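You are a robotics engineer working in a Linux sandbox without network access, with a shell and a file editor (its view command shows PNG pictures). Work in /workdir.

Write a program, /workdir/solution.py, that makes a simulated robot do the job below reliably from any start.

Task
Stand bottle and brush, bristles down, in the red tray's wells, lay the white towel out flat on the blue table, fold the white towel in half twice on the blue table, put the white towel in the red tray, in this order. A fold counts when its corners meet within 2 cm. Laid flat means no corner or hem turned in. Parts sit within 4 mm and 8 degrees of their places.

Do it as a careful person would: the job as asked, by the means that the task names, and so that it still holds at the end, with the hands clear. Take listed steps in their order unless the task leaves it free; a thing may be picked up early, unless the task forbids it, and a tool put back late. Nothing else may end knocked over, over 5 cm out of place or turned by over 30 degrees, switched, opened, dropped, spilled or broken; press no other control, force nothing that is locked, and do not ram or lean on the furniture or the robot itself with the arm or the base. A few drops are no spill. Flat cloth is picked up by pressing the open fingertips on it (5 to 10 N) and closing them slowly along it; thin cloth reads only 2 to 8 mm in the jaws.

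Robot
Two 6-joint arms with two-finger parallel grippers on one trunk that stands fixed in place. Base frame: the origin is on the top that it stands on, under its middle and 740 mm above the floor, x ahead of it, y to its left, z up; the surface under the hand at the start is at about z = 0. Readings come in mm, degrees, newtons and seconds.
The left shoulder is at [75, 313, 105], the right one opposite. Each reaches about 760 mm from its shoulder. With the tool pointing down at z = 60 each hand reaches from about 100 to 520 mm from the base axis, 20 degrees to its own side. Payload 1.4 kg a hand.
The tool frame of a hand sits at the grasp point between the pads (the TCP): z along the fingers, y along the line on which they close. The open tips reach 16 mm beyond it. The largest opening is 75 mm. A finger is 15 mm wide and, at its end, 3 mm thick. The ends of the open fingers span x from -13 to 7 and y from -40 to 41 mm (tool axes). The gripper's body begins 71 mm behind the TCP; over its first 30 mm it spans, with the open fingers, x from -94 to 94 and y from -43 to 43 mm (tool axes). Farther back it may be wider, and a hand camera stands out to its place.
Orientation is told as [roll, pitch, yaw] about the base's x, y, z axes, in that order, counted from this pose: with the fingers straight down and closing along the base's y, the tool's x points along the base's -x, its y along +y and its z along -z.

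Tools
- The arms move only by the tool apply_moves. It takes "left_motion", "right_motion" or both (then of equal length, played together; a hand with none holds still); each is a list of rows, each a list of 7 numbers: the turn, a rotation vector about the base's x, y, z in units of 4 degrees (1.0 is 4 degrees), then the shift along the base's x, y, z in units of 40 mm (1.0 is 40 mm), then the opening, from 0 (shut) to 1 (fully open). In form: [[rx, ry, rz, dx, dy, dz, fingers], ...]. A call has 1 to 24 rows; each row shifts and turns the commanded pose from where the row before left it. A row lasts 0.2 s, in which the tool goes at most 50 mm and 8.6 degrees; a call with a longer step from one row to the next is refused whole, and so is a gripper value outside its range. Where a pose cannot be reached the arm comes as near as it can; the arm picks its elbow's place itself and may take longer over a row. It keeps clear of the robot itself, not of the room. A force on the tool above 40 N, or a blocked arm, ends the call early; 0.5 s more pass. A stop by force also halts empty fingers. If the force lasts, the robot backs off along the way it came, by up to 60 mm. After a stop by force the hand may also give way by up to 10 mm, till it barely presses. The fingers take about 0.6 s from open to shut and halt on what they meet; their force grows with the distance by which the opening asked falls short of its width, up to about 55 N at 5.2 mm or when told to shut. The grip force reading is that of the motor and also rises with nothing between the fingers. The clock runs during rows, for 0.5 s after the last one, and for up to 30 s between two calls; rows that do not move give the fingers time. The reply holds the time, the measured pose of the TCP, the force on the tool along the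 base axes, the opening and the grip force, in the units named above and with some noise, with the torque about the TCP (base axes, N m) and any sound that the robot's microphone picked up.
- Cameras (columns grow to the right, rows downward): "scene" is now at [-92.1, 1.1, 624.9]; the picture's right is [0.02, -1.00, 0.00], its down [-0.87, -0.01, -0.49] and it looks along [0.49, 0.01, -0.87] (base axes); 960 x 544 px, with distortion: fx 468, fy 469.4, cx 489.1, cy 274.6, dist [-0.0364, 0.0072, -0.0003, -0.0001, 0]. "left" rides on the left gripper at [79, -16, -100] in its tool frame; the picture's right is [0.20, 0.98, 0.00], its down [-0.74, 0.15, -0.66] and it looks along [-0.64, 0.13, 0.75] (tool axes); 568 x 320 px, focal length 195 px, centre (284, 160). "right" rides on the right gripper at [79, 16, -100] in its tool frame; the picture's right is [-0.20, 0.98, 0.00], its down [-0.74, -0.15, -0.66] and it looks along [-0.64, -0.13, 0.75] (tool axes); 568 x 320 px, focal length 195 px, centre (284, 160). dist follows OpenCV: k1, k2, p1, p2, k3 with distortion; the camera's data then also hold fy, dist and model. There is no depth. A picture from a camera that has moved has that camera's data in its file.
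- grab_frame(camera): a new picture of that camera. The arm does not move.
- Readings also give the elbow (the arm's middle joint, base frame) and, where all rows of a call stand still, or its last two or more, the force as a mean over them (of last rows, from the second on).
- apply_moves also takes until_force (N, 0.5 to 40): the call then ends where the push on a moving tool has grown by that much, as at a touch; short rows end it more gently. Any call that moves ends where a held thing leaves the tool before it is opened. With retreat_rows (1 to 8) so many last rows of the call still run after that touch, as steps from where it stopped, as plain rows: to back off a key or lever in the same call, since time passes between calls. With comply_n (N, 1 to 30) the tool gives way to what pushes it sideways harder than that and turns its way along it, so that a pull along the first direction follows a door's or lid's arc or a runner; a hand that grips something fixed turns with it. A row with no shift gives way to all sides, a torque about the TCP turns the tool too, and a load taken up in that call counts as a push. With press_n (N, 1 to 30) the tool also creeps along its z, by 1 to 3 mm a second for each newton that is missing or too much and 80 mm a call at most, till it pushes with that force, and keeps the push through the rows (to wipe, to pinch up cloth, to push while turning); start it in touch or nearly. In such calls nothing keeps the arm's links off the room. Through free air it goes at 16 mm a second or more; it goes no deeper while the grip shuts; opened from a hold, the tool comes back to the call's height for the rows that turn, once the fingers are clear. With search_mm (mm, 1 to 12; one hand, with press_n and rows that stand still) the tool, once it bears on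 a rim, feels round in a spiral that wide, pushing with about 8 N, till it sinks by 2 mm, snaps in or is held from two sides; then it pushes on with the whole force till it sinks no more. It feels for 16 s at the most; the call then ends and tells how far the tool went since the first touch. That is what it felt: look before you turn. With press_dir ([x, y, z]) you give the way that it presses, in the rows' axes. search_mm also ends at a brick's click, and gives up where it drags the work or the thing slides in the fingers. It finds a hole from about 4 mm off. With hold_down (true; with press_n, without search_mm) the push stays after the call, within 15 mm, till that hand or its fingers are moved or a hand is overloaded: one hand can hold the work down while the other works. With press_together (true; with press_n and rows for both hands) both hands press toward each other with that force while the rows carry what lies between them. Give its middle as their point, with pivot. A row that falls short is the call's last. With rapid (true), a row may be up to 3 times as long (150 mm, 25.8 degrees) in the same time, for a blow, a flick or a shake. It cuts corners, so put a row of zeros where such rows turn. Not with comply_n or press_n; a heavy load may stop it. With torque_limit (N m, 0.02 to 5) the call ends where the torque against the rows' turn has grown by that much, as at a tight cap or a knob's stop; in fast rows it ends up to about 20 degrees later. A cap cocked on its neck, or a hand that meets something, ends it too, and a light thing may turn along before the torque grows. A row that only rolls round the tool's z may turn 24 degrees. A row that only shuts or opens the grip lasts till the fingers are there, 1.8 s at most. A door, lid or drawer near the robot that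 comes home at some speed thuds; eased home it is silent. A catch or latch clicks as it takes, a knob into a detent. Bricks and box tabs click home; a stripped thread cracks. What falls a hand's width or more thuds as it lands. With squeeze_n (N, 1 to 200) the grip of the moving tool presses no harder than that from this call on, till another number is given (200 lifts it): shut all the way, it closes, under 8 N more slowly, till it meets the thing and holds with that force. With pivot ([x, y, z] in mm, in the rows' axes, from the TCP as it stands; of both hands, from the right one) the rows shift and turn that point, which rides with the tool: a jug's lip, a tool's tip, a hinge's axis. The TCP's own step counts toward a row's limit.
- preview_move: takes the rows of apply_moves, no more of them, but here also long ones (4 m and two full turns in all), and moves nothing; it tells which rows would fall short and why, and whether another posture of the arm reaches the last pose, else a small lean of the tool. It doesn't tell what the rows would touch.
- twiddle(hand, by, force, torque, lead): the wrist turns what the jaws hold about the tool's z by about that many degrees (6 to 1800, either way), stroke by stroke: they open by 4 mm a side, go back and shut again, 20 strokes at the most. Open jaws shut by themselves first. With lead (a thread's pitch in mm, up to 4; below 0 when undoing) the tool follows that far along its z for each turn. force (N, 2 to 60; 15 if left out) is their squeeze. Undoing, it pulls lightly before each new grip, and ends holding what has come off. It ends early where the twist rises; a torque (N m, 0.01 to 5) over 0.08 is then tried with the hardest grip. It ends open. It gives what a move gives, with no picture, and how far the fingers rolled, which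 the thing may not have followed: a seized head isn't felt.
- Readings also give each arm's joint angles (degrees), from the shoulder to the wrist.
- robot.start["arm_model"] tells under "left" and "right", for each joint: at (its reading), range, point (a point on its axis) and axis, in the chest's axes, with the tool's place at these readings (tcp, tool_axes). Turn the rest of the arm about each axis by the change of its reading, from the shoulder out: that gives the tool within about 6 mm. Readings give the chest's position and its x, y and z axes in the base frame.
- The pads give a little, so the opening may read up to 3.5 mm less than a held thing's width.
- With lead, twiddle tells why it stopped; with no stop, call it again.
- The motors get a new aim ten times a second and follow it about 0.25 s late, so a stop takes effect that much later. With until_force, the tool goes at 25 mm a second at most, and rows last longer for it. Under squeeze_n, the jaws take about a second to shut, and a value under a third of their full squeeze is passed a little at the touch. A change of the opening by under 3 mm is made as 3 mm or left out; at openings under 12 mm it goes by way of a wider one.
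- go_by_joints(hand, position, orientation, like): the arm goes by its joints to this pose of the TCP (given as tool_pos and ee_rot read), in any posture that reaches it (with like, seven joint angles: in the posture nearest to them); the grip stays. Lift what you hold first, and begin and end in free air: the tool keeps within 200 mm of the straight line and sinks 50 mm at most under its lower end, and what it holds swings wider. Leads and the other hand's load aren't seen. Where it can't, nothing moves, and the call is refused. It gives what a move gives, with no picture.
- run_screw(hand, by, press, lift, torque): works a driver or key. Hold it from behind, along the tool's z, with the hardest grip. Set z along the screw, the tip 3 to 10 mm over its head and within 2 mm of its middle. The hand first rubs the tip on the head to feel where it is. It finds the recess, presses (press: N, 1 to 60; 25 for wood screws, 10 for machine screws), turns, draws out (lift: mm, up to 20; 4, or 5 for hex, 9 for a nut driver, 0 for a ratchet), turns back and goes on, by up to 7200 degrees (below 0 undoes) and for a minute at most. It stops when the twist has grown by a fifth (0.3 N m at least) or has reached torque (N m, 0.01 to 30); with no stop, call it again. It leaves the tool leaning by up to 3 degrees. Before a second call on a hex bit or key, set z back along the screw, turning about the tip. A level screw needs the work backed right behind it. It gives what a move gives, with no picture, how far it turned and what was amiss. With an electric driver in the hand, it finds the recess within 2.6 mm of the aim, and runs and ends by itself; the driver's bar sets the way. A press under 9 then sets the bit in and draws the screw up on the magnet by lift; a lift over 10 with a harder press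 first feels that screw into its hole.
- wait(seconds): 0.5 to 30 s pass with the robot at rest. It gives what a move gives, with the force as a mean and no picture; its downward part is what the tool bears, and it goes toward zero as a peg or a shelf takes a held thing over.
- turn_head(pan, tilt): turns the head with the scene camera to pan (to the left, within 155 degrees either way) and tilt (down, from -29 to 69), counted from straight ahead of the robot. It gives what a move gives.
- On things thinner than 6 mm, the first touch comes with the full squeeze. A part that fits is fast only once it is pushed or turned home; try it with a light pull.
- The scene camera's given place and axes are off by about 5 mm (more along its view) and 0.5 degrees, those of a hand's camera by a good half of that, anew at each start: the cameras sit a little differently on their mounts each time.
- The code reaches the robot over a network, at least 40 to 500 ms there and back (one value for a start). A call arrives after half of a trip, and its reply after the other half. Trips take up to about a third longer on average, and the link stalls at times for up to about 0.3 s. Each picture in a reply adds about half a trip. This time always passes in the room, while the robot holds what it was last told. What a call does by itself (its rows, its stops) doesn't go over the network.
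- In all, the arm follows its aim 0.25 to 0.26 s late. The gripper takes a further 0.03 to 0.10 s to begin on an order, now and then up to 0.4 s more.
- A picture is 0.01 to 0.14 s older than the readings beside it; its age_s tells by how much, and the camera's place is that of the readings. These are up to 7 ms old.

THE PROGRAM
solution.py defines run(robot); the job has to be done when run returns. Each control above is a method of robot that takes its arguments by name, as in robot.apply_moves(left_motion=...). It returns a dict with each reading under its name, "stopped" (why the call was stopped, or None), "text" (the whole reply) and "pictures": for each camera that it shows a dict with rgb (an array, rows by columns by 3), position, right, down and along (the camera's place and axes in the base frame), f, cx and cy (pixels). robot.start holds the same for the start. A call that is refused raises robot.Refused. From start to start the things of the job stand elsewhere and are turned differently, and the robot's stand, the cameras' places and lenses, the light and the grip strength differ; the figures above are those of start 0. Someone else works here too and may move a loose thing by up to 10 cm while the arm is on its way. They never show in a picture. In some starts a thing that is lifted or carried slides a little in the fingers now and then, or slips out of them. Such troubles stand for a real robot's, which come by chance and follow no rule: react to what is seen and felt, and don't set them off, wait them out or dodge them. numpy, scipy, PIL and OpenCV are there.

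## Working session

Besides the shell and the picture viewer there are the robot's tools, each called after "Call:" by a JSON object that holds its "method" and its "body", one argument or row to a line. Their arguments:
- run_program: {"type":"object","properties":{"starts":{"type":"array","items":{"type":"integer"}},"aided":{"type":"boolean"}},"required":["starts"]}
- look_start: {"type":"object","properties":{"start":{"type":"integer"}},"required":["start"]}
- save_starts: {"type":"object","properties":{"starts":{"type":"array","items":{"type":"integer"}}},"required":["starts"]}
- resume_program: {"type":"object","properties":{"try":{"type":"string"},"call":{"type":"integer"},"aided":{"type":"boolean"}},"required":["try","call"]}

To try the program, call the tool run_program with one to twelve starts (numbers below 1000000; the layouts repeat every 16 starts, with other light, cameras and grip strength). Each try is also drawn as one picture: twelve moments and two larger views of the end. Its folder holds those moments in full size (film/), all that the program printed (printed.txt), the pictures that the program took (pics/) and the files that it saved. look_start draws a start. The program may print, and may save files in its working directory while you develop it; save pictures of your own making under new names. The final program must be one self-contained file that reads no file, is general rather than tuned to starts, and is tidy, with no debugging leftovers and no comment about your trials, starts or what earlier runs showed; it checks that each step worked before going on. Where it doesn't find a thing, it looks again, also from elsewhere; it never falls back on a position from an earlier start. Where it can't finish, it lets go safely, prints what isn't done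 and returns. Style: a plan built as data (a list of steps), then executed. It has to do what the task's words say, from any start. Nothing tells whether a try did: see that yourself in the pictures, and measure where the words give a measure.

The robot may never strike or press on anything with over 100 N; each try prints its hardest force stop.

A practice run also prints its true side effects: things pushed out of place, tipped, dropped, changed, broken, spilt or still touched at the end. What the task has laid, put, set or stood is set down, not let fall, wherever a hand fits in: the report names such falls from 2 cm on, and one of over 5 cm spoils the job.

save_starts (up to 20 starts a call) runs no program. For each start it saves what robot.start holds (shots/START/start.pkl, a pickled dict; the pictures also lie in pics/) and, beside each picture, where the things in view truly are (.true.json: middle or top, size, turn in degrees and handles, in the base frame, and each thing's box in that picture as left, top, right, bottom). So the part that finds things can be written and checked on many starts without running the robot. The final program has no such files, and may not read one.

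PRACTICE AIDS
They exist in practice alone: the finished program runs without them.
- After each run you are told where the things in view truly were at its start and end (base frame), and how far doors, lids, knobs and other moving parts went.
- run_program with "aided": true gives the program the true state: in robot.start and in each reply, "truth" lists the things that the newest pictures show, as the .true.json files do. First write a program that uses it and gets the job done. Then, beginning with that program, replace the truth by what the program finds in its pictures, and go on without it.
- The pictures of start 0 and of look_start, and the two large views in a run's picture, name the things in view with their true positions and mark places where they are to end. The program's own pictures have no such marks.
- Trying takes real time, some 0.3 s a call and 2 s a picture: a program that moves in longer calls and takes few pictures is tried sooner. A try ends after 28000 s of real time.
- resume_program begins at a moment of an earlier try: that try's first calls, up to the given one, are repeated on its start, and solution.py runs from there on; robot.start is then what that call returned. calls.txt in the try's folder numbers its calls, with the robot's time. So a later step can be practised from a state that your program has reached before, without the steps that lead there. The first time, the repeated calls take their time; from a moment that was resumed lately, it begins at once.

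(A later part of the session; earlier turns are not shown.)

```bash
cd /workdir && ls && wc -l src/*.py && cat src/a_geom.py src/b_rig.py
```

```text
dev
final_072.py
pics
runs
shots
solution.py
src
src_028
src_029
src_030
src_036
src_043
src_047
src_048
src_051
src_070
src_071
src_079
start0
  131 src/a_geom.py
  148 src/b_rig.py
   68 src/c_view.py
  119 src/d_shapes.py
  108 src/e_find.py
   50 src/f_cell.py
  330 src/g_parts.py
  149 src/h_towel.py
  472 src/i_cloth.py
   72 src/z_plan.py
 1647 total
from collections import namedtuple
from contextlib import suppress
from itertools import product

import cv2
import numpy as np
from scipy.optimize import least_squares
from scipy.spatial.transform import Rotation

# All lengths are in mm and all angles in degrees, in the robot's base frame.

HANDS = ("left", "right")
UP = np.array([0.0, 0.0, 1.0])
FINGERS_DOWN = np.diag([-1.0, 1.0, -1.0])
FULL_OPENING, EMPTY = 75.0, 0.35
BETWEEN_TIPS = np.array([-3.0, 0.0, 16.0])
ARM_FOOT = {"left": np.array([60.0, 300.0, 0.0]), "right": np.array([60.0, -300.0, 0.0])}


class Trouble(Exception):
    """A step did not go as it should."""


# ---------------------------------------------------------------- geometry

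def at_height(p, z):
    return np.array([p[0], p[1], z], float)


def span(v):
    """Level length of a vector."""
    return float(np.hypot(v[0], v[1]))


def level(v):
    """Level unit vector along v."""
    return at_height(v, 0) / max(span(v), 1e-9)


def left_of(v):
    return np.array([-v[1], v[0], 0.0])


def bearing(v):
    return float(np.degrees(np.arctan2(v[1], v[0])))


def heading(angle):
    return np.array([np.cos(np.radians(angle)), np.sin(np.radians(angle)), 0.0])


def wrapped(angle, period=360.0):
    return (angle + period / 2) % period - period / 2


def turn(vector):
    return Rotation.from_rotvec(vector, degrees=True).as_matrix()


def turn_between(start, end):
    return Rotation.from_matrix(end @ start.T).as_rotvec(degrees=True)


def facing(yaw):
    """Fingers straight down, the hand's camera looking along the bearing yaw."""
    return turn(UP * yaw) @ FINGERS_DOWN


def yaw_of(rotation):
    return bearing(rotation[:, 1]) - 90


def pointing(rotation, direction, angle):
    """The same tool, leaned so that its fingers point toward a level direction."""
    return turn(-left_of(level(direction)) * angle) @ rotation


def aligning(start, end):
    """The smallest rotation that takes one unit vector to another."""
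    axis = np.cross(start, end)
    return turn(axis / max(np.linalg.norm(axis), 1e-9) * np.degrees(np.arccos(np.clip(start @ end, -1, 1))))


def joint_angles(hand, position, rotation):
    """The six joint angles for a tool pose, or None where the arm is too short."""
    upper, fore = 264.0, 252.3
    tool_x, tool_z = rotation[:, 0], rotation[:, 2]
    knuckle = position - 44.7 * tool_x - 166.0 * tool_z - ARM_FOOT[hand]
    out = level(knuckle)
    pitch = np.arctan2(tool_z @ out, tool_z[2]) % (2 * np.pi)
    wrist = span(knuckle) - 20.0 - 74.1 * np.sin(pitch), knuckle[2] - 105.0 - 74.1 * np.cos(pitch)
    stretch = np.hypot(*wrist)
    if not 60.0 < stretch < 498.0:
        return None
    shoulder = np.arctan2(*wrist) - np.arccos((stretch**2 + upper**2 - fore**2) / (2 * stretch * upper))
    elbow = np.arccos((stretch**2 - upper**2 - fore**2) / (2 * upper * fore)) + np.radians(13.77)
    hinge = np.sin(pitch) * UP - np.cos(pitch) * out
    roll = np.arctan2(np.cross(hinge, tool_x) @ tool_z, -hinge @ tool_x)
    swing = np.arccos(np.clip(-tool_z @ left_of(out), -1, 1))
    return np.degrees([-np.arctan2(out[1], out[0]), shoulder, elbow, pitch - shoulder - elbow, swing, roll])


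def reaches(hand, position, rotation):
    angles = joint_angles(hand, position, rotation)
    return angles is not None and bool(np.all(angles > [-140, -80, 5, -82, 10, -114])
                                       and np.all(angles < [165, 110, 168, 82, 170, 114]))


def leaned(hand, position, rotation, direction=None):
    """The rotation with the least lean (away from the arm's foot, unless told) that reaches, or None."""
    direction = position - ARM_FOOT[hand] if direction is None else direction
    options = (pointing(rotation, direction, angle) for angle in range(80))
    return next((option for option in options if reaches(hand, position, option)), None)


def sag(rotation):
    """How much lower than it reads a hand hangs that has to lean this far to reach out."""
    return 0.44 * np.degrees(np.arccos(np.clip(-rotation[2, 2], -1, 1)))


def within_reach(hand, position, rotation):
    """A rotation near the wanted one with which the hand gets to a position."""
    outward = position - ARM_FOOT[hand]
    easing = turn_between(rotation, pointing(facing(bearing(outward)), outward, 25))
    for share in np.linspace(0, 1, 11):
        found = leaned(hand, position, turn(share * easing) @ rotation)
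        if found is not None:
            return found
    raise Trouble(f"the {hand} hand cannot reach {np.round(position)}")



# ---------------------------------------------------------------- the robot

class Rig:
    """The robot, moved from where its readings say that it is."""

    def __init__(self, robot):
        self.robot = robot
        self.now = robot.start
        self.gap = {hand: self.opening(hand) if self.opening(hand) > 12 else 0.0 for hand in HANDS}

    def position(self, hand):
        return np.array(self.now[hand + "_tool_pos"], float)

    def rotation(self, hand):
        return Rotation.from_euler("xyz", self.now[hand + "_ee_rot"], degrees=True).as_matrix() @ FINGERS_DOWN

    def opening(self, hand):
        return float(self.now[hand + "_opening"])

    def cut_short(self):
        return bool(self.now["stopped"]) or any("out of reach" in key for key in self.now)

    def play(self, steps, **options):
        """Run rows given per hand as (turn, shift, opening); False if they ended early."""
        rows = {hand + "_motion": [[*map(float, np.r_[np.divide(spin, 4), np.divide(shift, 40)]),
                                    float(np.clip(gap / FULL_OPENING, 0, 1))] for spin, shift, gap in own]
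                for hand, own in steps.items()}
        for hand, own in steps.items():
            self.gap[hand] = own[-1][2]
        for first in range(0, len(next(iter(rows.values()))), 24):
            self.now = self.robot.apply_moves(**{key: own[first:first + 24] for key, own in rows.items()}, **options)
            if self.cut_short():
                return False
        return True

    def move(self, paths, pace=35.0, gap=None, **options):
        """Take one or both hands through lists of (position, rotation), leaning where the reach needs it."""
        last = {hand: (self.position(hand), self.rotation(hand)) for hand in paths}
        sent = dict(last)
        steps = {hand: [] for hand in paths}
        for goals in zip(*paths.values()):
            legs = {hand: (np.asarray(p, float) - last[hand][0], turn_between(last[hand][1], r))
                    for hand, (p, r) in zip(paths, goals)}
            count = max(int(np.ceil(max(np.linalg.norm(shift) / pace, np.linalg.norm(spin) / 7.0, 1e-6)))
                        for shift, spin in legs.values())
            for _ in range(count):
                rows = {}
                for hand, (shift, spin) in legs.items():
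                    p, r = last[hand] = last[hand][0] + shift / count, turn(spin / count) @ last[hand][1]
                    r = within_reach(hand, p, r)
                    rows[hand] = turn_between(sent[hand][1], r), p - sent[hand][0]
                    sent[hand] = p, r
                parts = max(int(np.linalg.norm(spin) / 8.2) + 1 for spin, _ in rows.values())
                for hand, (spin, shift) in rows.items():
                    steps[hand] += [(spin / parts, shift / parts, self.gap[hand] if gap is None else gap)] * parts
        return self.play(steps, **options)

    def go(self, hand, position, rotation=None, **options):
        return self.move({hand: [(position, self.rotation(hand) if rotation is None else rotation)]}, **options)

    def shift(self, hands, *steps, **options):
        """Take the hands through the same steps one after the other."""
        return self.move({hand: [(self.position(hand) + way, self.rotation(hand)) for way in np.cumsum(steps, 0)]
                          for hand in hands}, **options)

    def travel(self, goals, height=185.0, gap=None):
        """Rise, swing round the arms' feet clear of all that stands, and come down at (position, rotation)."""
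        paths = {}
        for hand, (position, rotation) in goals.items():
            ends = [(self.position(hand), self.rotation(hand)), (np.asarray(position, float), rotation)]
            polar = np.array([[span(p - ARM_FOOT[hand]), bearing(p - ARM_FOOT[hand]),
                               wrapped(yaw_of(r) - bearing(p - ARM_FOOT[hand])), max(p[2], height)] for p, r in ends])
            paths[hand] = [(at_height(ends[0][0], polar[0, 3]), ends[0][1])]
            for share in np.arange(1, 6) / 5:
                radius, angle, roll, z = polar[0] + share * (polar[1] - polar[0])
                tilt = sum(weight * turn_between(facing(yaw_of(r)), r) @ facing(yaw_of(r))
                           for weight, (_, r) in zip((1 - share, share), ends))
                point = ARM_FOOT[hand] + radius * heading(angle) + z * UP
                paths[hand].append((point, facing(angle + roll) @ turn(tilt)))
            paths[hand].append(ends[1])
        arrived = self.move(paths, pace=45, gap=gap)
        short = max(np.linalg.norm(goal[0] - self.position(hand)) for hand, goal in goals.items())
        if not arrived and (self.now["stopped"] or short > 25):
            raise Trouble("an arm was stopped on its way")

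    def nudge(self, shifts, pace=20.0, **options):
        """Shift the hands' commands as they are, without turning the tools."""
        count = int(max(np.linalg.norm(shift) for shift in shifts.values()) / pace) + 1
        return self.play({hand: [(0 * UP, np.divide(shift, count), self.gap[hand])] * count
                          for hand, shift in shifts.items()}, **options)

    def settle(self, goals, within=1.5):
        """Take up what the soft joints trail behind their goals."""
        for _ in range(4):
            misses = {hand: goal - self.position(hand) for hand, goal in goals.items()}
            misses = {hand: miss for hand, miss in misses.items() if np.linalg.norm(miss) > within}
            if not misses:
                break
            self.nudge(misses)

    def fingertips(self, hand):
        return self.position(hand) + self.rotation(hand) @ BETWEEN_TIPS

    def fingers(self, hands, gap, rows=1, **options):
        return self.play({hand: [(0 * UP, 0 * UP, self.gap[hand] + (gap - self.gap[hand]) * (row + 1) / rows)
                                 for row in range(rows)] for hand in hands}, **options)

    def press(self, hands, force, rows=7, **options):
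        self.play({hand: [(0 * UP, 0 * UP, self.gap[hand])] * rows for hand in hands},
                  press_n=force, press_dir=[0, 0, -1], **options)

    def bear_down(self, hand, force, floor=0.0, rows=8):
        """Press until the tool sinks no more, or has come down to a height."""
        for _ in range(8):
            height = self.position(hand)[2]
            self.press([hand], force, rows)
            if self.position(hand)[2] > height - 2 or self.position(hand)[2] < floor:
                break

    def lift_off(self, hands, rise=6.0):
        """Rise out of a press until the tools really move."""
        goals = {hand: self.position(hand)[2] + rise for hand in hands}
        for _ in range(6):
            low = {hand: UP * (goal - self.position(hand)[2] + 6) for hand, goal in goals.items()
                   if self.position(hand)[2] < goal - 1}
            if not low:
                break
            self.nudge(low)

    def withdraw(self, hands):
        """Open the fingers where they are and rise; an arm that is at a joint's end rises by its joints."""
        for hand in hands:
            if self.gap[hand] and self.position(hand)[2] > 170:
                continue
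            self.fingers([hand], 50, rows=2, squeeze_n=200)
            goal = self.position(hand) + 70 * UP
            if not self.go(hand, goal, pace=20) and self.position(hand)[2] < goal[2] - 35:
                rotation = within_reach(hand, goal + 50 * UP, facing(bearing(goal - ARM_FOOT[hand]))) @ FINGERS_DOWN
                with suppress(self.robot.Refused):
                    self.now = self.robot.go_by_joints(
                        hand=hand, position=(goal + 50 * UP).tolist(),
                        orientation=Rotation.from_matrix(rotation).as_euler("xyz", degrees=True).tolist())


def still_holding(rig, hands, thing="towel"):
    if any(rig.opening(hand) < EMPTY for hand in hands):
        raise Trouble(f"the {thing} is not in the fingers")
```

```bash
cd /workdir && cat src/c_view.py src/d_shapes.py src/e_find.py
```

```text
# ---------------------------------------------------------------- pictures

class View:
    """A picture with its camera's place, its colours taken relative to the blue table's."""

    def __init__(self, picture, shift=0.0):
        self.rgb = cv2.GaussianBlur(np.asarray(picture["rgb"], np.float32), (0, 0), 0.6)
        self.origin = np.array(picture["position"], float) + shift
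        self.axes = np.array([picture["right"], picture["down"], picture["along"]], float)
        self.focal = np.array([picture["f"], picture.get("fy", picture["f"])], float)
        self.centre = np.array([picture["cx"], picture["cy"]], float) - 0.5
        self.distortion = np.array(picture.get("dist", np.zeros(5)), float)

        logs = np.log(self.rgb + 4)
        smooth = cv2.blur(logs, (7, 7)).reshape(-1, 3)
        smooth = smooth[(smooth[:, 1] > 3.6) & (smooth[:, 2] - smooth[:, 1] > -0.1)]
        blueness = smooth[:, 2] - smooth[:, 0]
        table = smooth[blueness > max(np.percentile(blueness, 95) - 0.15, 0.1)] if len(smooth) else smooth
        logs -= np.median(table, 0) if len(table) > 500 else np.float32([4.62, 4.79, 4.92])
        self.red, self.light, self.blue = logs[..., 0] - logs[..., 1], logs[..., 1], logs[..., 2] - logs[..., 1]
        self.colour = np.dstack([self.red, self.blue, 0.4 * self.light])

    def mask(self, kind):
        red, blue, light = self.red, self.blue, self.light
        if kind == "table":
            found = (abs(red - blue) < 0.2) & (abs(red + blue) < 0.25) & (light > -0.9)
        elif kind == "white":
            found = (red - blue > 0.18) & (red - blue < 0.62) & (red > 0) & (red < 0.33) & (light > -0.35)
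        elif kind == "red":
            found = (red > 0.6) & (red + blue > 0.25)
        elif kind == "green":
            found = (red < -0.15) & (blue < -0.3)
        else:
            found = (red > 0.25) & (blue < -0.35) & (red + blue < 0.25)
        return found.astype(np.float32)

    def project(self, points):
        local = (np.asarray(points, float) - self.origin) @ self.axes.T
        depth = np.maximum(local[..., 2], 1.0)
        x, y = local[..., 0] / depth, local[..., 1] / depth
        k1, k2, p1, p2, k3 = self.distortion
        r2 = np.minimum(x * x + y * y, 3.0)
        gain = 1 + r2 * (k1 + r2 * (k2 + r2 * k3))
        bent = [x * gain + 2 * p1 * x * y + p2 * (r2 + 2 * x * x), y * gain + 2 * p2 * x * y + p1 * (r2 + 2 * y * y)]
        return np.stack(bent, -1) * self.focal + self.centre

    def on_plane(self, pixels, z):
        flat = (np.asarray(pixels, float) - self.centre) / self.focal
        straight = cv2.undistortPoints(flat.reshape(-1, 1, 2), np.eye(3), self.distortion).reshape(flat.shape)
        rays = straight @ self.axes[:2] + self.axes[2]
        return self.origin + rays * (z - self.origin[2]) / np.minimum(rays[..., 2:], -1e-3)

    def shows(self, pixels, margin):
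        return np.all((pixels > margin) & (pixels < np.array(self.rgb.shape[1::-1]) - margin), -1)


def sample(image, pixels):
    """Interpolated values of an image at a two-dimensional array of pixels; zero outside it."""
    pixels = np.clip(pixels, -1e4, 1e4).astype(np.float32)
    return cv2.remap(image, pixels[..., 0], pixels[..., 1], cv2.INTER_LINEAR)


def grid(low, high, step, z):
    """Points of a level grid, x along the rows and y along the columns."""
    x, y = np.meshgrid(np.arange(low[0], high[0], step), np.arange(low[1], high[1], step))
    return np.dstack([x, y, np.full(x.shape, float(z))])


# ---------------------------------------------------------------- shapes of the hard things

def ring(radius, z, centre=(0, 0), count=24):
    return np.array([radius * heading(angle) + at_height(centre, z) for angle in np.arange(count) * 360 / count])


def rectangle(half_x, half_y, z, centre=(0, 0)):
    return np.array([[1, 1, 0], [-1, 1, 0], [-1, -1, 0], [1, -1, 0]]) * [half_x, half_y, 0] + at_height(centre, z)


def along_loop(points, pixels, spacing):
    """Evenly spaced points on a closed line, and the line's normals in the picture."""
    sides = np.roll(pixels, -1, 0) - pixels
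    lengths = np.clip(np.linalg.norm(sides, axis=1), 1e-6, 1000)
    ends = np.cumsum(lengths)
    marks = np.arange(spacing / 2, ends[-1], spacing)
    side = np.searchsorted(ends, marks)
    rest = ((ends[side] - marks) / lengths[side])[:, None]
    return (points[side] * rest + np.roll(points, -1, 0)[side] * (1 - rest),
            sides[side][:, ::-1] * [1, -1] / lengths[side, None])


class Solid:
    """A thing made of convex pieces, known by its outline."""

    def __init__(self, *pieces):
        self.pieces = [np.vstack(piece) for piece in pieces]

    def edges(self, view, position, rotation):
        hulls = []
        for piece in self.pieces:
            points = piece @ rotation.T + position
            pixels = view.project(points).astype(np.float32)
            order = cv2.convexHull(pixels, returnPoints=False)[:, 0]
            hulls.append((points[order], pixels[order]))
        hulls.sort(key=lambda hull: np.linalg.norm(hull[0].mean(0) - view.origin))
        edges = []
        for rank, hull in enumerate(hulls):
            points, normals = along_loop(*hull, 2.0)
            free = [all(cv2.pointPolygonTest(nearer, tuple(pixel), False) < 0 for _, nearer in hulls[:rank])
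                    for pixel in view.project(points) + 0.7 * normals]
            edges.append((points[free], normals[free]))
        return tuple(map(np.vstack, zip(*edges)))

    @staticmethod
    def contrast(view, strips):
        colour = sample(view.colour, strips)
        step = np.roll(colour, 2, 1) + np.roll(colour, 3, 1) - np.roll(colour, -2, 1) - np.roll(colour, -3, 1)
        return np.linalg.norm(step, axis=2) / 2 * (np.roll(colour[..., 0], 3, 1) < 0.85)


class Ridges:
    """A red thing known by the bright tops of its walls."""

    def __init__(self, *loops):
        self.loops = loops

    def edges(self, view, position, rotation):
        loops = [loop @ rotation.T + position for loop in self.loops]
        loops = [along_loop(loop, loop[:, :2], 3.0) for loop in loops]
        points, across = map(np.vstack, zip(*loops))
        lengthwise = view.project(points + np.c_[-across[:, 1], across[:, 0], 0 * across[:, 0]]) - view.project(points)
        return points, lengthwise[:, ::-1] * [1, -1] / np.maximum(np.linalg.norm(lengthwise, axis=1), 1e-6)[:, None]

    @staticmethod
    def contrast(view, strips):
        red = sample(view.rgb[..., 0], strips)
        sides = np.maximum(np.roll(red, 5, 1), np.roll(red, -5, 1)) + (np.roll(red, 5, 1) + np.roll(red, -5, 1)) / 2
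        return 2 * np.maximum(red - sides / 2, 0) / (red + 10) * (sample(view.red, strips) > 0.5)


BOTTLE = Solid([ring(19, 0), ring(19, 74), ring(8.5, 93)], [ring(10.5, 94), ring(10.5, 108)],
               [ring(3.5, 108), ring(1.8, 124)])
BRUSH = Solid([rectangle(15, 11, 0), rectangle(15, 11, 20)], [rectangle(17, 13, 20), rectangle(17, 13, 32)],
              [ring(7.5, 32), ring(7.5, 62)], [ring(7.5, 62), ring(10.7, 96), ring(7.8, 106)])
FINGER = np.array([[7.7, 0, 10.4], [7.7, 2, 10.4], [-7.3, 0, 10.4],
                   [4.7, 0, -45.6], [4.7, 17, -45.6], [-54.3, 0, -45.6]])
ROUND_WELL, SQUARE_WELL = np.array([-44.8, 131.0, 4.0]), np.array([44.9, 131.0, 4.0])
TRAY = Ridges(np.vstack([ring(11.6, 35, corner)[np.arange(6 * i, 6 * i + 7) % 24]
                         for i, corner in enumerate(rectangle(86.6, 151.6, 0))]),
              np.array([[-95, 98.6, 32.6], [95, 98.6, 32.6]]),
              ring(21.9, 29.6, ROUND_WELL), rectangle(19.1, 15.1, 23.8, SQUARE_WELL))


def fit_shape(view, shape, position, rotation, pivot, slack, widths=(8, 6, 4, 3, 2, 1.5, 1.5)):
    """Move a shape onto its edges in a picture.

    slack is how far it is expected to be turned about the pivot (degrees) and shifted (mm), per base axis.
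    Returns its position, its rotation and the share of its edges that the picture confirms.
    """
    offsets = np.arange(-2 * widths[0] - 3, 2 * widths[0] + 3.1, 0.5)
    change, confirmed = np.zeros(6), 0.0
    for width in widths:
        spin = turn(change[:3])
        points, normals = shape.edges(view, spin @ (position - pivot) + pivot + change[3:], spin @ rotation)
        seen = view.shows(view.project(points), 6)
        points, normals = points[seen], normals[seen]
        if len(points) < 12:
            return position, rotation, 0.0
        pixels = view.project(points)
        contrast = shape.contrast(view, pixels[:, None] + offsets[:, None] * normals[:, None])
        belief = (np.minimum(contrast, 0.3 + 0.3 * contrast) ** 3 * np.exp(-0.5 * (offsets / width) ** 2)
                  * (abs(offsets) < 2 * widths[0]))
        belief *= abs(offsets - offsets[belief.argmax(1), None]) < 1.6
        found = belief @ offsets / (belief.sum(1) + 1e-12)
        weight = np.clip(contrast[np.arange(len(points)), belief.argmax(1)] / 0.25, 0, 1) ** 2
        moves = [np.cross(np.radians(axis), points - pivot - change[3:]) for axis in np.eye(3)] + list(np.eye(3))
        effect = np.array([np.sum((view.project(points + move) - pixels) * normals, 1) for move in moves]).T
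        step = np.zeros(6)
        for _ in range(6):
            trust = weight / (1 + ((found - effect @ step) / (0.3 * width)) ** 2) / (1 + 0.25 * width ** 2)
            step = np.linalg.solve(effect.T @ (effect * trust[:, None]) + np.diag(1 / np.square(slack)),
                                   effect.T @ (trust * found) - change / np.square(slack))
        change += step
        confirmed = float(np.mean(weight * np.exp(-(found - effect @ step) ** 2)))
    spin = turn(change[:3])
    return spin @ (position - pivot) + pivot + change[3:], spin @ rotation, confirmed


# ---------------------------------------------------------------- finding things

# A standing part is taken at its grip, a fallen one at its top.
Part = namedtuple("Part", "name shape height yaws colour colour_heights grip_height grip_width "
                          "top_colour top_height top_width well rim")
PARTS = {"bottle": Part("bottle", BOTTLE, 124, (0,), "green", (12, 35, 55, 75), 66, 37,
                        "white", 102, 21, ROUND_WELL, 29.6),
         "brush": Part("brush", BRUSH, 106, (0, 45, 90, 135), "wood", (26, 42, 58), 90, 19.6,
                       "wood", 95, 20, SQUARE_WELL, 23.8)}


def blobs(mask, smallest):
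    """The connected patches of a mask, the largest first."""
    _, labels, stats, _ = cv2.connectedComponentsWithStats(mask.astype(np.uint8))
    return [labels == i + 1 for i in np.argsort(-stats[1:, 4]) if stats[i + 1, 4] >= smallest]


def despeckled(mask, size):
    return cv2.morphologyEx(mask.astype(np.uint8), cv2.MORPH_OPEN, np.ones((size, size)))


def best_fit(fits, least=0.45):
    """The fit that its picture confirms best, or None where none is good enough."""
    return max((fit for fit in fits if fit[2] > least), key=lambda fit: fit[2], default=None)


def camera_offset(view, position, rotation, opening):
    """How far a hand's camera is from its given place (tool axes), judged by where it sees the fingers."""
    fingers = Solid(*([(FINGER + [0, opening / 2, 0]) * [1, side, 1]] for side in (1, -1)))
    seen, _, confirmed = fit_shape(view, fingers, position, rotation, position, [0.01] * 3 + [3] * 3)
    return rotation.T @ (position - seen) if confirmed > 0.2 else np.zeros(3)


def find_table(view):
    """The blue table's corners with the least and with the greatest x and y."""
    points = grid((0, -900), (900, 900), 2.0, 0)
    patches = blobs(cv2.medianBlur(sample(view.mask("table"), view.project(points)), 5) > 0.5, 20000)
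    if not patches:
        return None
    top = patches[0]
    far = np.percentile([points[0, row, 0].max() for row in top if row.any()], 60)
    sides = np.percentile([points[column, 0, 1][[0, -1]] for column in top.T if column.any()], [15, 85], axis=0)
    return np.array([[0.0, sides[0, 0]], [far, sides[1, 1]]])


def table_area(view, table, margin):
    """The part of a picture that has the blue table behind it, by its colour or by its known place."""
    pixels = grid((0, 0), view.red.shape[::-1], 1, 0)[..., :2]
    area = over_table(view.on_plane(pixels, 0), table, margin).astype(np.uint8)
    patches = blobs(cv2.medianBlur(view.mask("table") * (view.red < view.blue + 0.12), 5), 2500)
    if patches:
        cv2.fillConvexPoly(area, cv2.convexHull(np.argwhere(np.any(patches, 0))[:, ::-1].astype(np.int32)), 1)
    return cv2.erode(area, np.ones((3, 3)))


def over_table(points, table, margin):
    return np.all((points[..., :2] > table[0] + margin) & (points[..., :2] < table[1] - margin), -1)


def find_tray(view):
    """The tray's place and its turn about the upright, from the scene camera."""
    fits = []
    for patch in blobs(view.mask("red"), 1500)[:1]:
        outline = view.on_plane(np.argwhere(patch)[::3, ::-1], 22)[:, :2]
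        middle, sides, angle = cv2.minAreaRect(outline.astype(np.float32))
        middle = at_height(middle, 0)
        for yaw in angle + 90 * (sides[0] > sides[1]) + np.array([0, 180]):
            fits.append(fit_shape(view, TRAY, middle, turn(UP * yaw), middle, [0.3, 0.3, 3, 12, 12, 1],
                                  (10, 8, 6, 4, 3, 2, 1.5, 1.5)))
    best = best_fit(fits, 0.4)
    return best and (at_height(best[0], 0), turn(UP * bearing(best[1][:, 0])))


def find_standing(view, part, table, tilt_slack):
    """Foot and rotation of the bottle or the brush where it stands on the table, and how well they fit."""
    mask = view.mask(part.colour) * table_area(view, table, 5 + 15 * tilt_slack)
    fits = []
    for patch in blobs(despeckled(mask, 4), 16)[:3]:
        for z in part.colour_heights:
            spot = view.on_plane(np.argwhere(patch).mean(0)[::-1], z)
            for yaw in part.yaws:
                fits.append(fit_shape(view, part.shape, at_height(spot, 0), turn(UP * yaw), at_height(spot, 90),
                                      [tilt_slack, tilt_slack, 25, 15, 15, 2]))
    return best_fit(fit for fit in fits if over_table(fit[0], table, 0))


def find_fallen(view, part, table, tilt_slack, tray):
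    """The same for a part that lies flat, even on the next table, or leans on the tray."""
    mask = view.mask(part.colour) * table_area(view, table + [[0, 0], [0, 350]], 5 + 15 * tilt_slack)
    patches = blobs(despeckled(mask, 4), 30)
    if not patches:
        return None
    pixels = np.argwhere(np.any([patch for patch in patches if patch.sum() > 0.2 * patches[0].sum()], 0))[:, ::-1]
    spot = view.on_plane(np.argwhere(patches[0]).mean(0)[::-1], 30)
    pixels = pixels[np.linalg.norm(view.on_plane(pixels, 30) - spot, axis=1) < 100]
    middle, fits = np.array(cv2.minAreaRect(pixels.astype(np.float32))[0]), []
    top_colour = cv2.dilate(view.mask(part.top_colour), np.ones((3, 3)))
    postures = [(90, 0, tilt_slack + 0.5)]
    if np.all(abs((spot - tray[0]) @ tray[1]) < [165, 230, 100]):
        postures += [(85, 22, 6), (68, 5, 8), (45, 10, 10), (22, 15, 10)]
    for (tilt, floor, slack), angle, yaw, height in product(postures, range(0, 360, 20), part.yaws[::2], (44, 58)):
        rotation = turn(left_of(heading(angle)) * tilt) @ turn(UP * (angle + yaw))
        centre = view.on_plane(middle, floor + height * rotation[2, 2] + 16 * np.sin(np.radians(tilt)))
        foot, rotation, confirmed = fit_shape(view, part.shape, centre - height * rotation[:, 2], rotation, centre,
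                                              [slack, slack, 10, 10, 10, 2 + slack / 2])
        top = sample(top_colour, view.project(foot + part.top_height * rotation[None, None, :, 2])).item()
        fits.append((foot, rotation, confirmed - 0.06 * bool(floor) - 0.25 * (1 - top)))
    return best_fit(fits)
```

```bash
cd /workdir && cat src/f_cell.py src/g_parts.py
```

```text
# ---------------------------------------------------------------- the workplace

class Cell:
    """The robot with its cameras, and what it has last seen of the table and the tray."""

    def __init__(self, robot):
        self.robot, self.rig = robot, Rig(robot)
        self.camera_offsets = {hand: camera_offset(View(robot.start["pictures"][hand]), self.rig.position(hand),
                                                   self.rig.rotation(hand), self.rig.opening(hand)) for hand in HANDS}
        self.table = self.tray = None
        self.head = None
        self.towel_was = None
        self.tray_shift = np.zeros(3)

    def look(self, camera):
        picture = self.robot.grab_frame(camera=camera)["pictures"][camera]
        return View(picture, self.rig.rotation(camera) @ self.camera_offsets[camera] if camera in HANDS else 0.0)

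    def park(self, hands=HANDS):
        """Swing the arms out to the sides, where they hide nothing."""
        goals = {hand: (ARM_FOOT[hand] + radius * heading(angle) + 190 * UP, facing(angle))
                 for hand, radius, angle in (("left", 350, 92), ("right", 460, -94)) if hand in hands}
        goals = {hand: goal for hand, goal in goals.items() if span(goal[0] - self.rig.position(hand)) > 30}
        if goals:
            self.rig.travel(goals)

    def survey(self, finder, name, park=True):
        """What finder makes of the scene camera's picture; the head turns elsewhere while it finds nothing."""
        if park:
            self.park()
        for head in ((0, 55), (25, 45), (-25, 45), (0, 66)):
            if head != self.head:
                self.robot.turn_head(pan=head[0], tilt=head[1])
                self.head = head
            view = self.look("scene")
            if self.table is None:
                self.table = find_table(view)
            self.tray = find_tray(view) or self.tray
            found = finder(view) if self.table is not None and self.tray else None
            if found is not None:
                return found
        raise Trouble(f"the {name} is not to be seen")

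    def in_tray(self, point):
        return self.tray[0] + self.tray[1] @ point

    def from_tray(self, points):
        return (points - self.tray[0]) @ self.tray[1]


# ---------------------------------------------------------------- bottle and brush

# Balls (x, y, z, radius) that cover the left hand with its camera, in the tool's axes.
HAND_BALLS = np.array([[x, side * y, z, radius] for side in (1, -1) for x, y, z, radius in (
    (-3, 40, 6, 11), (-8, 44, -18, 15), (-32, 44, -24, 14), (-10, 50, -52, 19), (-45, 50, -52, 19),
    (-78, 50, -58, 17), (-20, 22, -94, 24), (-70, 22, -94, 24))] + [[90, -16, -110, 26], [45, -8, -128, 22]])
SHOULDER_BALLS = np.array([[60, 300, 60, 45], [70, 300, 115, 55]])


def part_balls(part, foot):
    sizes = (18, 23), (45, 21), (70, 20), (part.height - 12, 13)
    return np.array([[*(foot + UP * z), radius] for z, radius in sizes])


def clearance(poses, obstacles, held=None):
    """The least gap between the left hand (and a part that it holds upright) and the obstacles along a path."""
    least = 100.0
    for (start, rotation), (end, last_rotation) in zip(poses, poses[1:]):
        for share in np.linspace(0, 1, 12):
            position = start + share * (end - start)
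            turned = turn(share * turn_between(rotation, last_rotation)) @ rotation
            if not reaches("left", position, pointing(turned, position - ARM_FOOT["left"], 8)) \
                    and not reaches("left", position, turned):
                return -100.0
            balls = np.c_[HAND_BALLS[:, :3] @ turned.T + position, HAND_BALLS[:, 3]]
            if held:
                balls = np.vstack([balls, part_balls(held, position - UP * held.grip_height)])
            gaps = np.linalg.norm(balls[:, None, :3] - obstacles[:, :3], axis=2) - balls[:, 3:] - obstacles[:, 3]
            least = min(least, gaps.min(initial=least))
    return least


def carrying_path(cell, part, start, rotation, part_yaw, obstacles):
    """The clearest way from a grip to just over the part's well, and its clearance.

    It runs high enough for a part that slides down in the fingers to pass over the tray's wall.
    """
    goal = cell.in_tray(part.well) + UP * (part.grip_height + 38)
    yaw = yaw_of(rotation)
    if len(part.yaws) > 1:
        fitting = wrapped(bearing(cell.tray[1][:, 0]) - part_yaw, 180)
        spins = [fitting, fitting - 180 * np.sign(fitting)]
    else:
        spins = [bearing(goal - ARM_FOOT["left"]) + side - yaw for side in (0, 35, -35, 55, -55)]
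    best = -np.inf, None, None
    for spin in spins:
        end = turn(UP * spin) @ rotation
        for rise, back, aside in ((85, 0, 0), (85, 80, 0), (85, 80, 70), (85, 80, -70), (145, 80, 0)):
            lifted = start + UP * rise
            via = lifted - back * heading(yaw) + aside * heading(yaw + 90)
            over = at_height(goal, lifted[2])
            path = [(start, rotation), (start + UP * 85, rotation), (via, rotation),
                    ((via + over) / 2, turn(UP * spin / 2) @ rotation), (over, end), (goal, end)]
            gap = clearance(path + [(goal - UP * 38, end)], obstacles, part)
            merit = min(gap, 18) - (rise + back + abs(aside)) / 60 - abs(spin) / 90
            if merit > best[0]:
                best = merit, path[1:], gap
    return best[1:]


def choose_grip(cell, part, foot, part_yaw, obstacles):
    """A hand rotation that reaches the part and its well and keeps clear of the other part."""
    point = foot + UP * part.grip_height
    radial = bearing(point - ARM_FOOT["left"])
    best = -np.inf, None
    for aside in (0, 25, -25, 50, -50):
        upright = facing(radial + aside)
        least = next((lean for lean in range(10, 60, 3)
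                      if reaches("left", point + UP * 25, pointing(upright, heading(radial + aside), lean))), None)
        for lean in (max(least, 20), least) if least else ():
            rotation = pointing(upright, heading(radial + aside), lean)
            gap = min(clearance([(point - 85 * rotation[:, 2], rotation), (point, rotation)], obstacles),
                      carrying_path(cell, part, point, rotation, part_yaw, obstacles)[1])
            if min(gap, 15) > best[0]:
                best = min(gap, 15), rotation
            if gap >= 15:
                return rotation
    if best[0] < 0:
        raise Trouble(f"no hand fits to the {part.name}")
    return best[1]


def grip_from_above(point, axis):
    """A hand rotation that closes across a fallen part at a point, the fingers pointing to its foot if they can."""
    for yaw, lean, most in ((bearing(axis), 0, 25), (bearing(-axis), 28, 50), (bearing(axis), 0, 50)):
        rotation = leaned("left", point + 50 * UP, pointing(facing(yaw), heading(yaw), lean))
        if rotation is not None and -rotation[2, 2] > np.cos(np.radians(most)):
            return rotation
    raise Trouble("it lies out of reach")


def find_part(cell, view, part, tilt_slack, down=False):
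    """Foot and rotation of a part, whether it stands or has fallen; down tells that it was last seen fallen."""
    standing = find_standing(view, part, cell.table, tilt_slack)
    to_beat = standing[2] + (-0.25 if down else 0.06) if standing else 0.0
    fallen = find_fallen(view, part, cell.table, tilt_slack, cell.tray) if to_beat < 0.71 else None
    best = fallen if fallen and fallen[2] > to_beat else standing
    NOTE('find', part.name, standing and round(standing[2], 2), fallen and (round(fallen[2], 2), fallen[0], fallen[1][:, 2] * 100))  #D
    return best and best[:2]


def has_fallen(foot, rotation):
    return rotation[2, 2] < 0.97 or foot[2] > 20


def refit_part(view, part, foot, rotation, swings=()):
    """The part near where it was thought to be; it may have slid a little, or swung by one of these turns."""
    pivot = foot + rotation[:, 2] * part.grip_height
    across = view.axes[0]
    starts = [(0 * UP, -slide * rotation[:, 2]) for slide in (0, 9, 22, 35, 48)]
    starts += [(swing, 0 * UP) for swing in (9 * across, -9 * across, *swings)]
    fits = [fit_shape(view, part.shape, pivot + shift + turn(spin) @ (foot - pivot), turn(spin) @ rotation,
                      pivot + shift, [3, 3, 5, 3, 3, 3], (6, 4, 3, 2, 1.5, 1.5)) for spin, shift in starts]
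    best = max(fits, key=lambda fit: fit[2])
    best = fits[0] if fits[0][2] > best[2] - 0.06 else best
    if best[2] < 0.35:
        raise Trouble(f"the {part.name} is not where it should be")
    return best[:2]


def refit_tray(cell, view, last):
    """The tray as the left hand's camera sees it, sought from where it last saw it and round its known place."""
    shifts = np.vstack([ring(12, 0, count=5), ring(25, 0, count=8)])
    guesses = [last] + [(cell.tray[0] + shift, cell.tray[1]) for shift in shifts]
    fits = [fit_shape(view, TRAY, *guess, cell.rig.position("left"), [4, 4, 4, 8, 8, 5],
                      (14, 10, 8, 6, 4, 3, 2, 1.5, 1.5)) for guess in guesses]
    wells = (ROUND_WELL + SQUARE_WELL) / 2
    strays = [span(fit[0] + fit[1] @ wells - cell.in_tray(wells)) for fit in fits]
    (position, rotation, confirmed), stray = max(zip(fits, strays), key=lambda pair: pair[0][2] - pair[1] / 200)
    NOTE('tray fit', round(confirmed, 2), round(stray, 1))  #D
    if confirmed < 0.3 or stray > 40:
        raise Trouble("the tray is not where it was")
    return position, rotation


def settle_quarter_turn(part, sightings):
    """The last sighting's rotation, or that turned by a quarter where all the pictures together fit it better."""
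    options = [turn(UP * yaw) for yaw in ((0, 90) if len(part.yaws) > 1 else (0,))]
    scores = [sum(fit_shape(view, part.shape, foot, rotation @ option, foot + rotation[:, 2] * part.grip_height,
                            [2, 2, 8, 3, 3, 3], (4, 3, 2, 1.5, 1.5))[2] for view, foot, rotation in sightings)
              for option in options]
    NOTE('quarter', np.round(scores, 2).tolist())  #D
    return sightings[-1][2] @ options[int(np.argmax(scores))]


def approach_part(cell, part, foot, rotation, obstacles):
    """Hover before the part until the hand's camera finds it where it was expected; gives that sighting."""
    for _ in range(4):
        if has_fallen(foot, rotation):
            aim, back, gap = foot + rotation[:, 2] * part.height / 2, 145, 46
            grip = grip_from_above(foot + rotation[:, 2] * part.top_height, rotation[:, 2])
            grip = within_reach("left", aim - back * grip[:, 2], grip)
        else:
            aim, back, gap = foot + rotation[:, 2] * part.grip_height, 85, FULL_OPENING
            grip = choose_grip(cell, part, foot, bearing(rotation[:, 0]), obstacles)
        cell.rig.travel({"left": (aim - back * grip[:, 2], grip)}, gap=gap)
        view = cell.look("left")
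        seen = find_part(cell, view, part, 3.0, has_fallen(foot, rotation))
        if seen is None:
            break
        if span(seen[0] - foot) < 30 and seen[1][:, 2] @ rotation[:, 2] > 0.9 \
                and has_fallen(*seen) == has_fallen(foot, rotation):
            return view, *seen
        foot, rotation = seen
    raise Trouble(f"the {part.name} is no longer there")


def straddle_part(cell, part, sighting, short=0.0, within=(3.5, 1.5, 4)):
    """Bring the open fingers squarely to both sides of the part, short of its axis; gives the last sighting."""
    rig, sightings = cell.rig, [sighting]
    for _ in range(5):
        _, foot, rotation = sightings[-1]
        axis, (_, closing, fingers) = rotation[:, 2], rig.rotation("left").T
        point = foot + axis * part.grip_height - short * fingers
        miss = rig.rotation("left").T @ (point - rig.position("left"))
        NOTE('straddle', miss, round(closing @ axis, 2))  #D
        if np.all(abs(miss) < within) and abs(closing @ axis) < 0.05:
            break
        square = np.cross(np.cross(axis, closing), axis)
        rig.go("left", point, aligning(closing, square / np.linalg.norm(square)) @ rig.rotation("left"), pace=20)
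        rig.settle({"left": point}, 1.0)
        view = cell.look("left")
        sightings.append((view, *refit_part(view, part, foot, rotation)))
    return *sightings[-1][:2], settle_quarter_turn(part, sightings)


def turn_upright(cell, part, rotation):
    """Stand a part held across its top in the tray, and bring the hand over it while the grip is slack.

    The place and the way that the hand leans are those in which the arm can lean far. Gives foot and rotation.
    """
    rig, held = cell.rig, cell.rig.rotation("left").T @ rotation
    if held[0, 2] < 0:
        foot, away, yaw, most = cell.in_tray([-70, -125, 4]), heading(0), 0, 70
    else:
        foot, away, yaw, most = cell.in_tray([60, -125, 4]), heading(-118), 62, 48
    slanted = pointing(facing(yaw), away, min(np.degrees(np.arccos(-held[2, 2])), most))
    top = foot + slanted @ held[:, 2] * part.grip_height
    rig.travel({"left": (top + 20 * away + 55 * UP, slanted)}, height=175 + 75 * rotation[2, 2])
    rig.go("left", top + 14 * UP, pace=10, until_force=12)
    rig.bear_down("left", 2, rows=4)
    SHOW('stood', ['left'])  #D
    rig.fingers(["left"], 0, rows=2, squeeze_n=4)
    rig.go("left", foot + UP * part.grip_height, pointing(facing(yaw), heading(yaw), 10), pace=6)
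    SHOW('swung', ['left'])  #D
    rig.fingers(["left"], 0, rows=4, squeeze_n=200)
    rig.shift(["left"], 40 * UP, pace=15)
    still_holding(rig, ["left"], part.name)
    rotation = rig.rotation("left") @ held
    return refit_part(cell.look("left"), part, rig.position("left") - UP * part.grip_height,
                      aligning(rotation[:, 2], UP) @ rotation, [angle * left_of(away) for angle in (-20, 20, 35)])


def grasp_part(cell, part, sighting):
    """Take the part, upright; gives it with the grip that holds it, and its foot and rotation in the tool's axes."""
    rig = cell.rig
    if has_fallen(*sighting[1:]):
        part = part._replace(grip_height=part.top_height, grip_width=part.top_width)
        sighting = straddle_part(cell, part, straddle_part(cell, part, sighting, 55, (12, 12, 12)), 24, (2.5, 2.5, 3))
        rig.nudge({"left": 17 * rig.rotation("left")[:, 2]}, pace=6)
        rig.fingers(["left"], part.grip_width + 12)
        rig.fingers(["left"], 0, rows=4, squeeze_n=200)
        SHOW('taken', ['left'])  #D
        still_holding(rig, ["left"], part.name)
        part = part._replace(grip_height=part.top_height + 7)
        foot, rotation = turn_upright(cell, part, sighting[2])
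        NOTE('hangs', foot, rotation[:, 2] * 100)  #D
    else:
        _, foot, rotation = straddle_part(cell, part, sighting)
        rig.fingers(["left"], part.grip_width + 12)
        rig.fingers(["left"], 0, rows=4, squeeze_n=200)
        rig.fingers(["left"], 0, rows=3)
        if abs(rig.opening("left") - part.grip_width) > 3:
            raise Trouble(f"the {part.name} does not sit straight in the fingers")
        foot, rotation = refit_part(cell.look("left"), part, foot, rotation)
    return part, (rig.rotation("left").T @ (foot - rig.position("left")), rig.rotation("left").T @ rotation)


def carry_part(rig, part, path):
    """Follow a path; a part that has slid in the fingers and was caught again is carried on."""
    for pose in path:
        arrived = rig.go("left", *pose, pace=30)
        still_holding(rig, ["left"], part.name)
        if not arrived and not ("left the tool" in str(rig.now["stopped"]) and rig.go("left", *pose, pace=30)):
            raise Trouble(f"the {part.name} was stopped on its way")


def seat_part(cell, part, held):
    """Lower the held part into its well, guided by the hand's camera."""
    rig, (origin, tray), on_rim, presses = cell.rig, cell.tray, False, 0
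    for _ in range(12):
        still_holding(rig, ["left"], part.name)
        view, hand, tool = cell.look("left"), rig.position("left"), rig.rotation("left")
        origin, tray = refit_tray(cell, view, (origin, tray))
        foot, rotation = refit_part(view, part, hand + tool @ held[0], tool @ held[1])
        height = (foot - origin) @ tray[:, 2]
        if on_rim and abs(height - part.rim) < 6:
            ray = foot - view.origin
            foot = foot + ray * (part.rim - height) / (ray @ tray[:, 2])
        held = tool.T @ (foot - hand), tool.T @ rotation

        to_base = cell.tray[1] @ tray.T
        tilt = turn_between(np.eye(3), aligning(to_base @ rotation[:, 2], UP))
        twist = -wrapped(bearing(tray.T @ rotation[:, 0]), 180) if len(part.yaws) > 1 else 0.0
        spin = tilt * (np.linalg.norm(tilt) > 6) + UP * twist * (abs(twist) > 3)
        miss = to_base @ (origin + tray @ at_height(part.well, part.rim + 4) - foot)
        NOTE('seat', part.name, presses, on_rim, round(height, 1), miss, tilt, round(twist, 1))  #D
        if on_rim:
            rig.lift_off(["left"], 4)
        lever = to_base @ (hand - foot)
        goal = hand + miss + turn(spin) @ lever - lever
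        if spin.any():
            rig.go("left", goal, turn(spin) @ tool, pace=15)
        rig.settle({"left": goal}, 0.8)
        on_rim = not spin.any() and span(miss) < (8 if on_rim else 3.5)
        if on_rim:
            height, presses = rig.position("left")[2], presses + 1
            if presses > 2:
                rig.press(["left"], 5, rows=8, search_mm=5)
                NOTE('search', rig.now['text'][:400])  #D
            rig.bear_down("left", 5)
            NOTE('sunk', height - rig.position("left")[2])  #D
            if height - rig.position("left")[2] > part.rim - 9:
                return
    raise Trouble(f"the {part.name} does not go into its well")


def standing_in_well(cell, view, part):
    foot = cell.in_tray(part.well)
    seen, rotation, confirmed = fit_shape(view, part.shape, foot, cell.tray[1], foot,
                                          [2, 2, 2, 3, 3, 2], (3, 2, 1.5, 1.5))
    NOTE('in well', part.name, seen - foot, round(confirmed, 2))  #D
    return confirmed > 0.4 and np.linalg.norm(seen - foot) < 8 and rotation[2, 2] > 0.99


def stand_part(cell, name):
    rig, part = cell.rig, PARTS[name]
    other, = (other for other in PARTS.values() if other is not part)

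    def locate(view):
        found = find_part(cell, view, part, 0.3)
        return found and (found, find_standing(view, other, cell.table, 0.3))

    try:
        found, standing = cell.survey(locate, name)
    except Trouble:
        rig.travel({"left": (ARM_FOOT["left"] + 380 * heading(-45) + 220 * UP, facing(-45))}, height=220)
        found, standing = cell.survey(locate, name, park=False)
    obstacles = np.vstack([SHOULDER_BALLS, part_balls(other, standing[0] if standing else cell.in_tray(other.well))])
    part, held = grasp_part(cell, part, approach_part(cell, part, *found, obstacles))
    path, _ = carrying_path(cell, part, at_height(rig.position("left"), part.grip_height), rig.rotation("left"),
                            bearing(rig.rotation("left") @ held[1][:, 0]), obstacles)
    carry_part(rig, part, path[:-1])
    if rig.opening("left") > part.grip_width - 4:
        carry_part(rig, part, path[-1:])
    try:
        seat_part(cell, part, held)
    except Trouble:
        carry_part(rig, part, path[-2::-1])
        raise
    cell.tray_shift = at_height(rig.position("left") - cell.in_tray(part.well), 0)
    NOTE('tray shift', cell.tray_shift)  #D
    rig.fingers(["left"], part.grip_width + 22, rows=2, squeeze_n=200)
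    rig.go("left", rig.position("left") - 85 * rig.rotation("left")[:, 2], pace=20)


def part_stands(cell, name):
    return cell.survey(lambda view: standing_in_well(cell, view, PARTS[name]), "tray")
```

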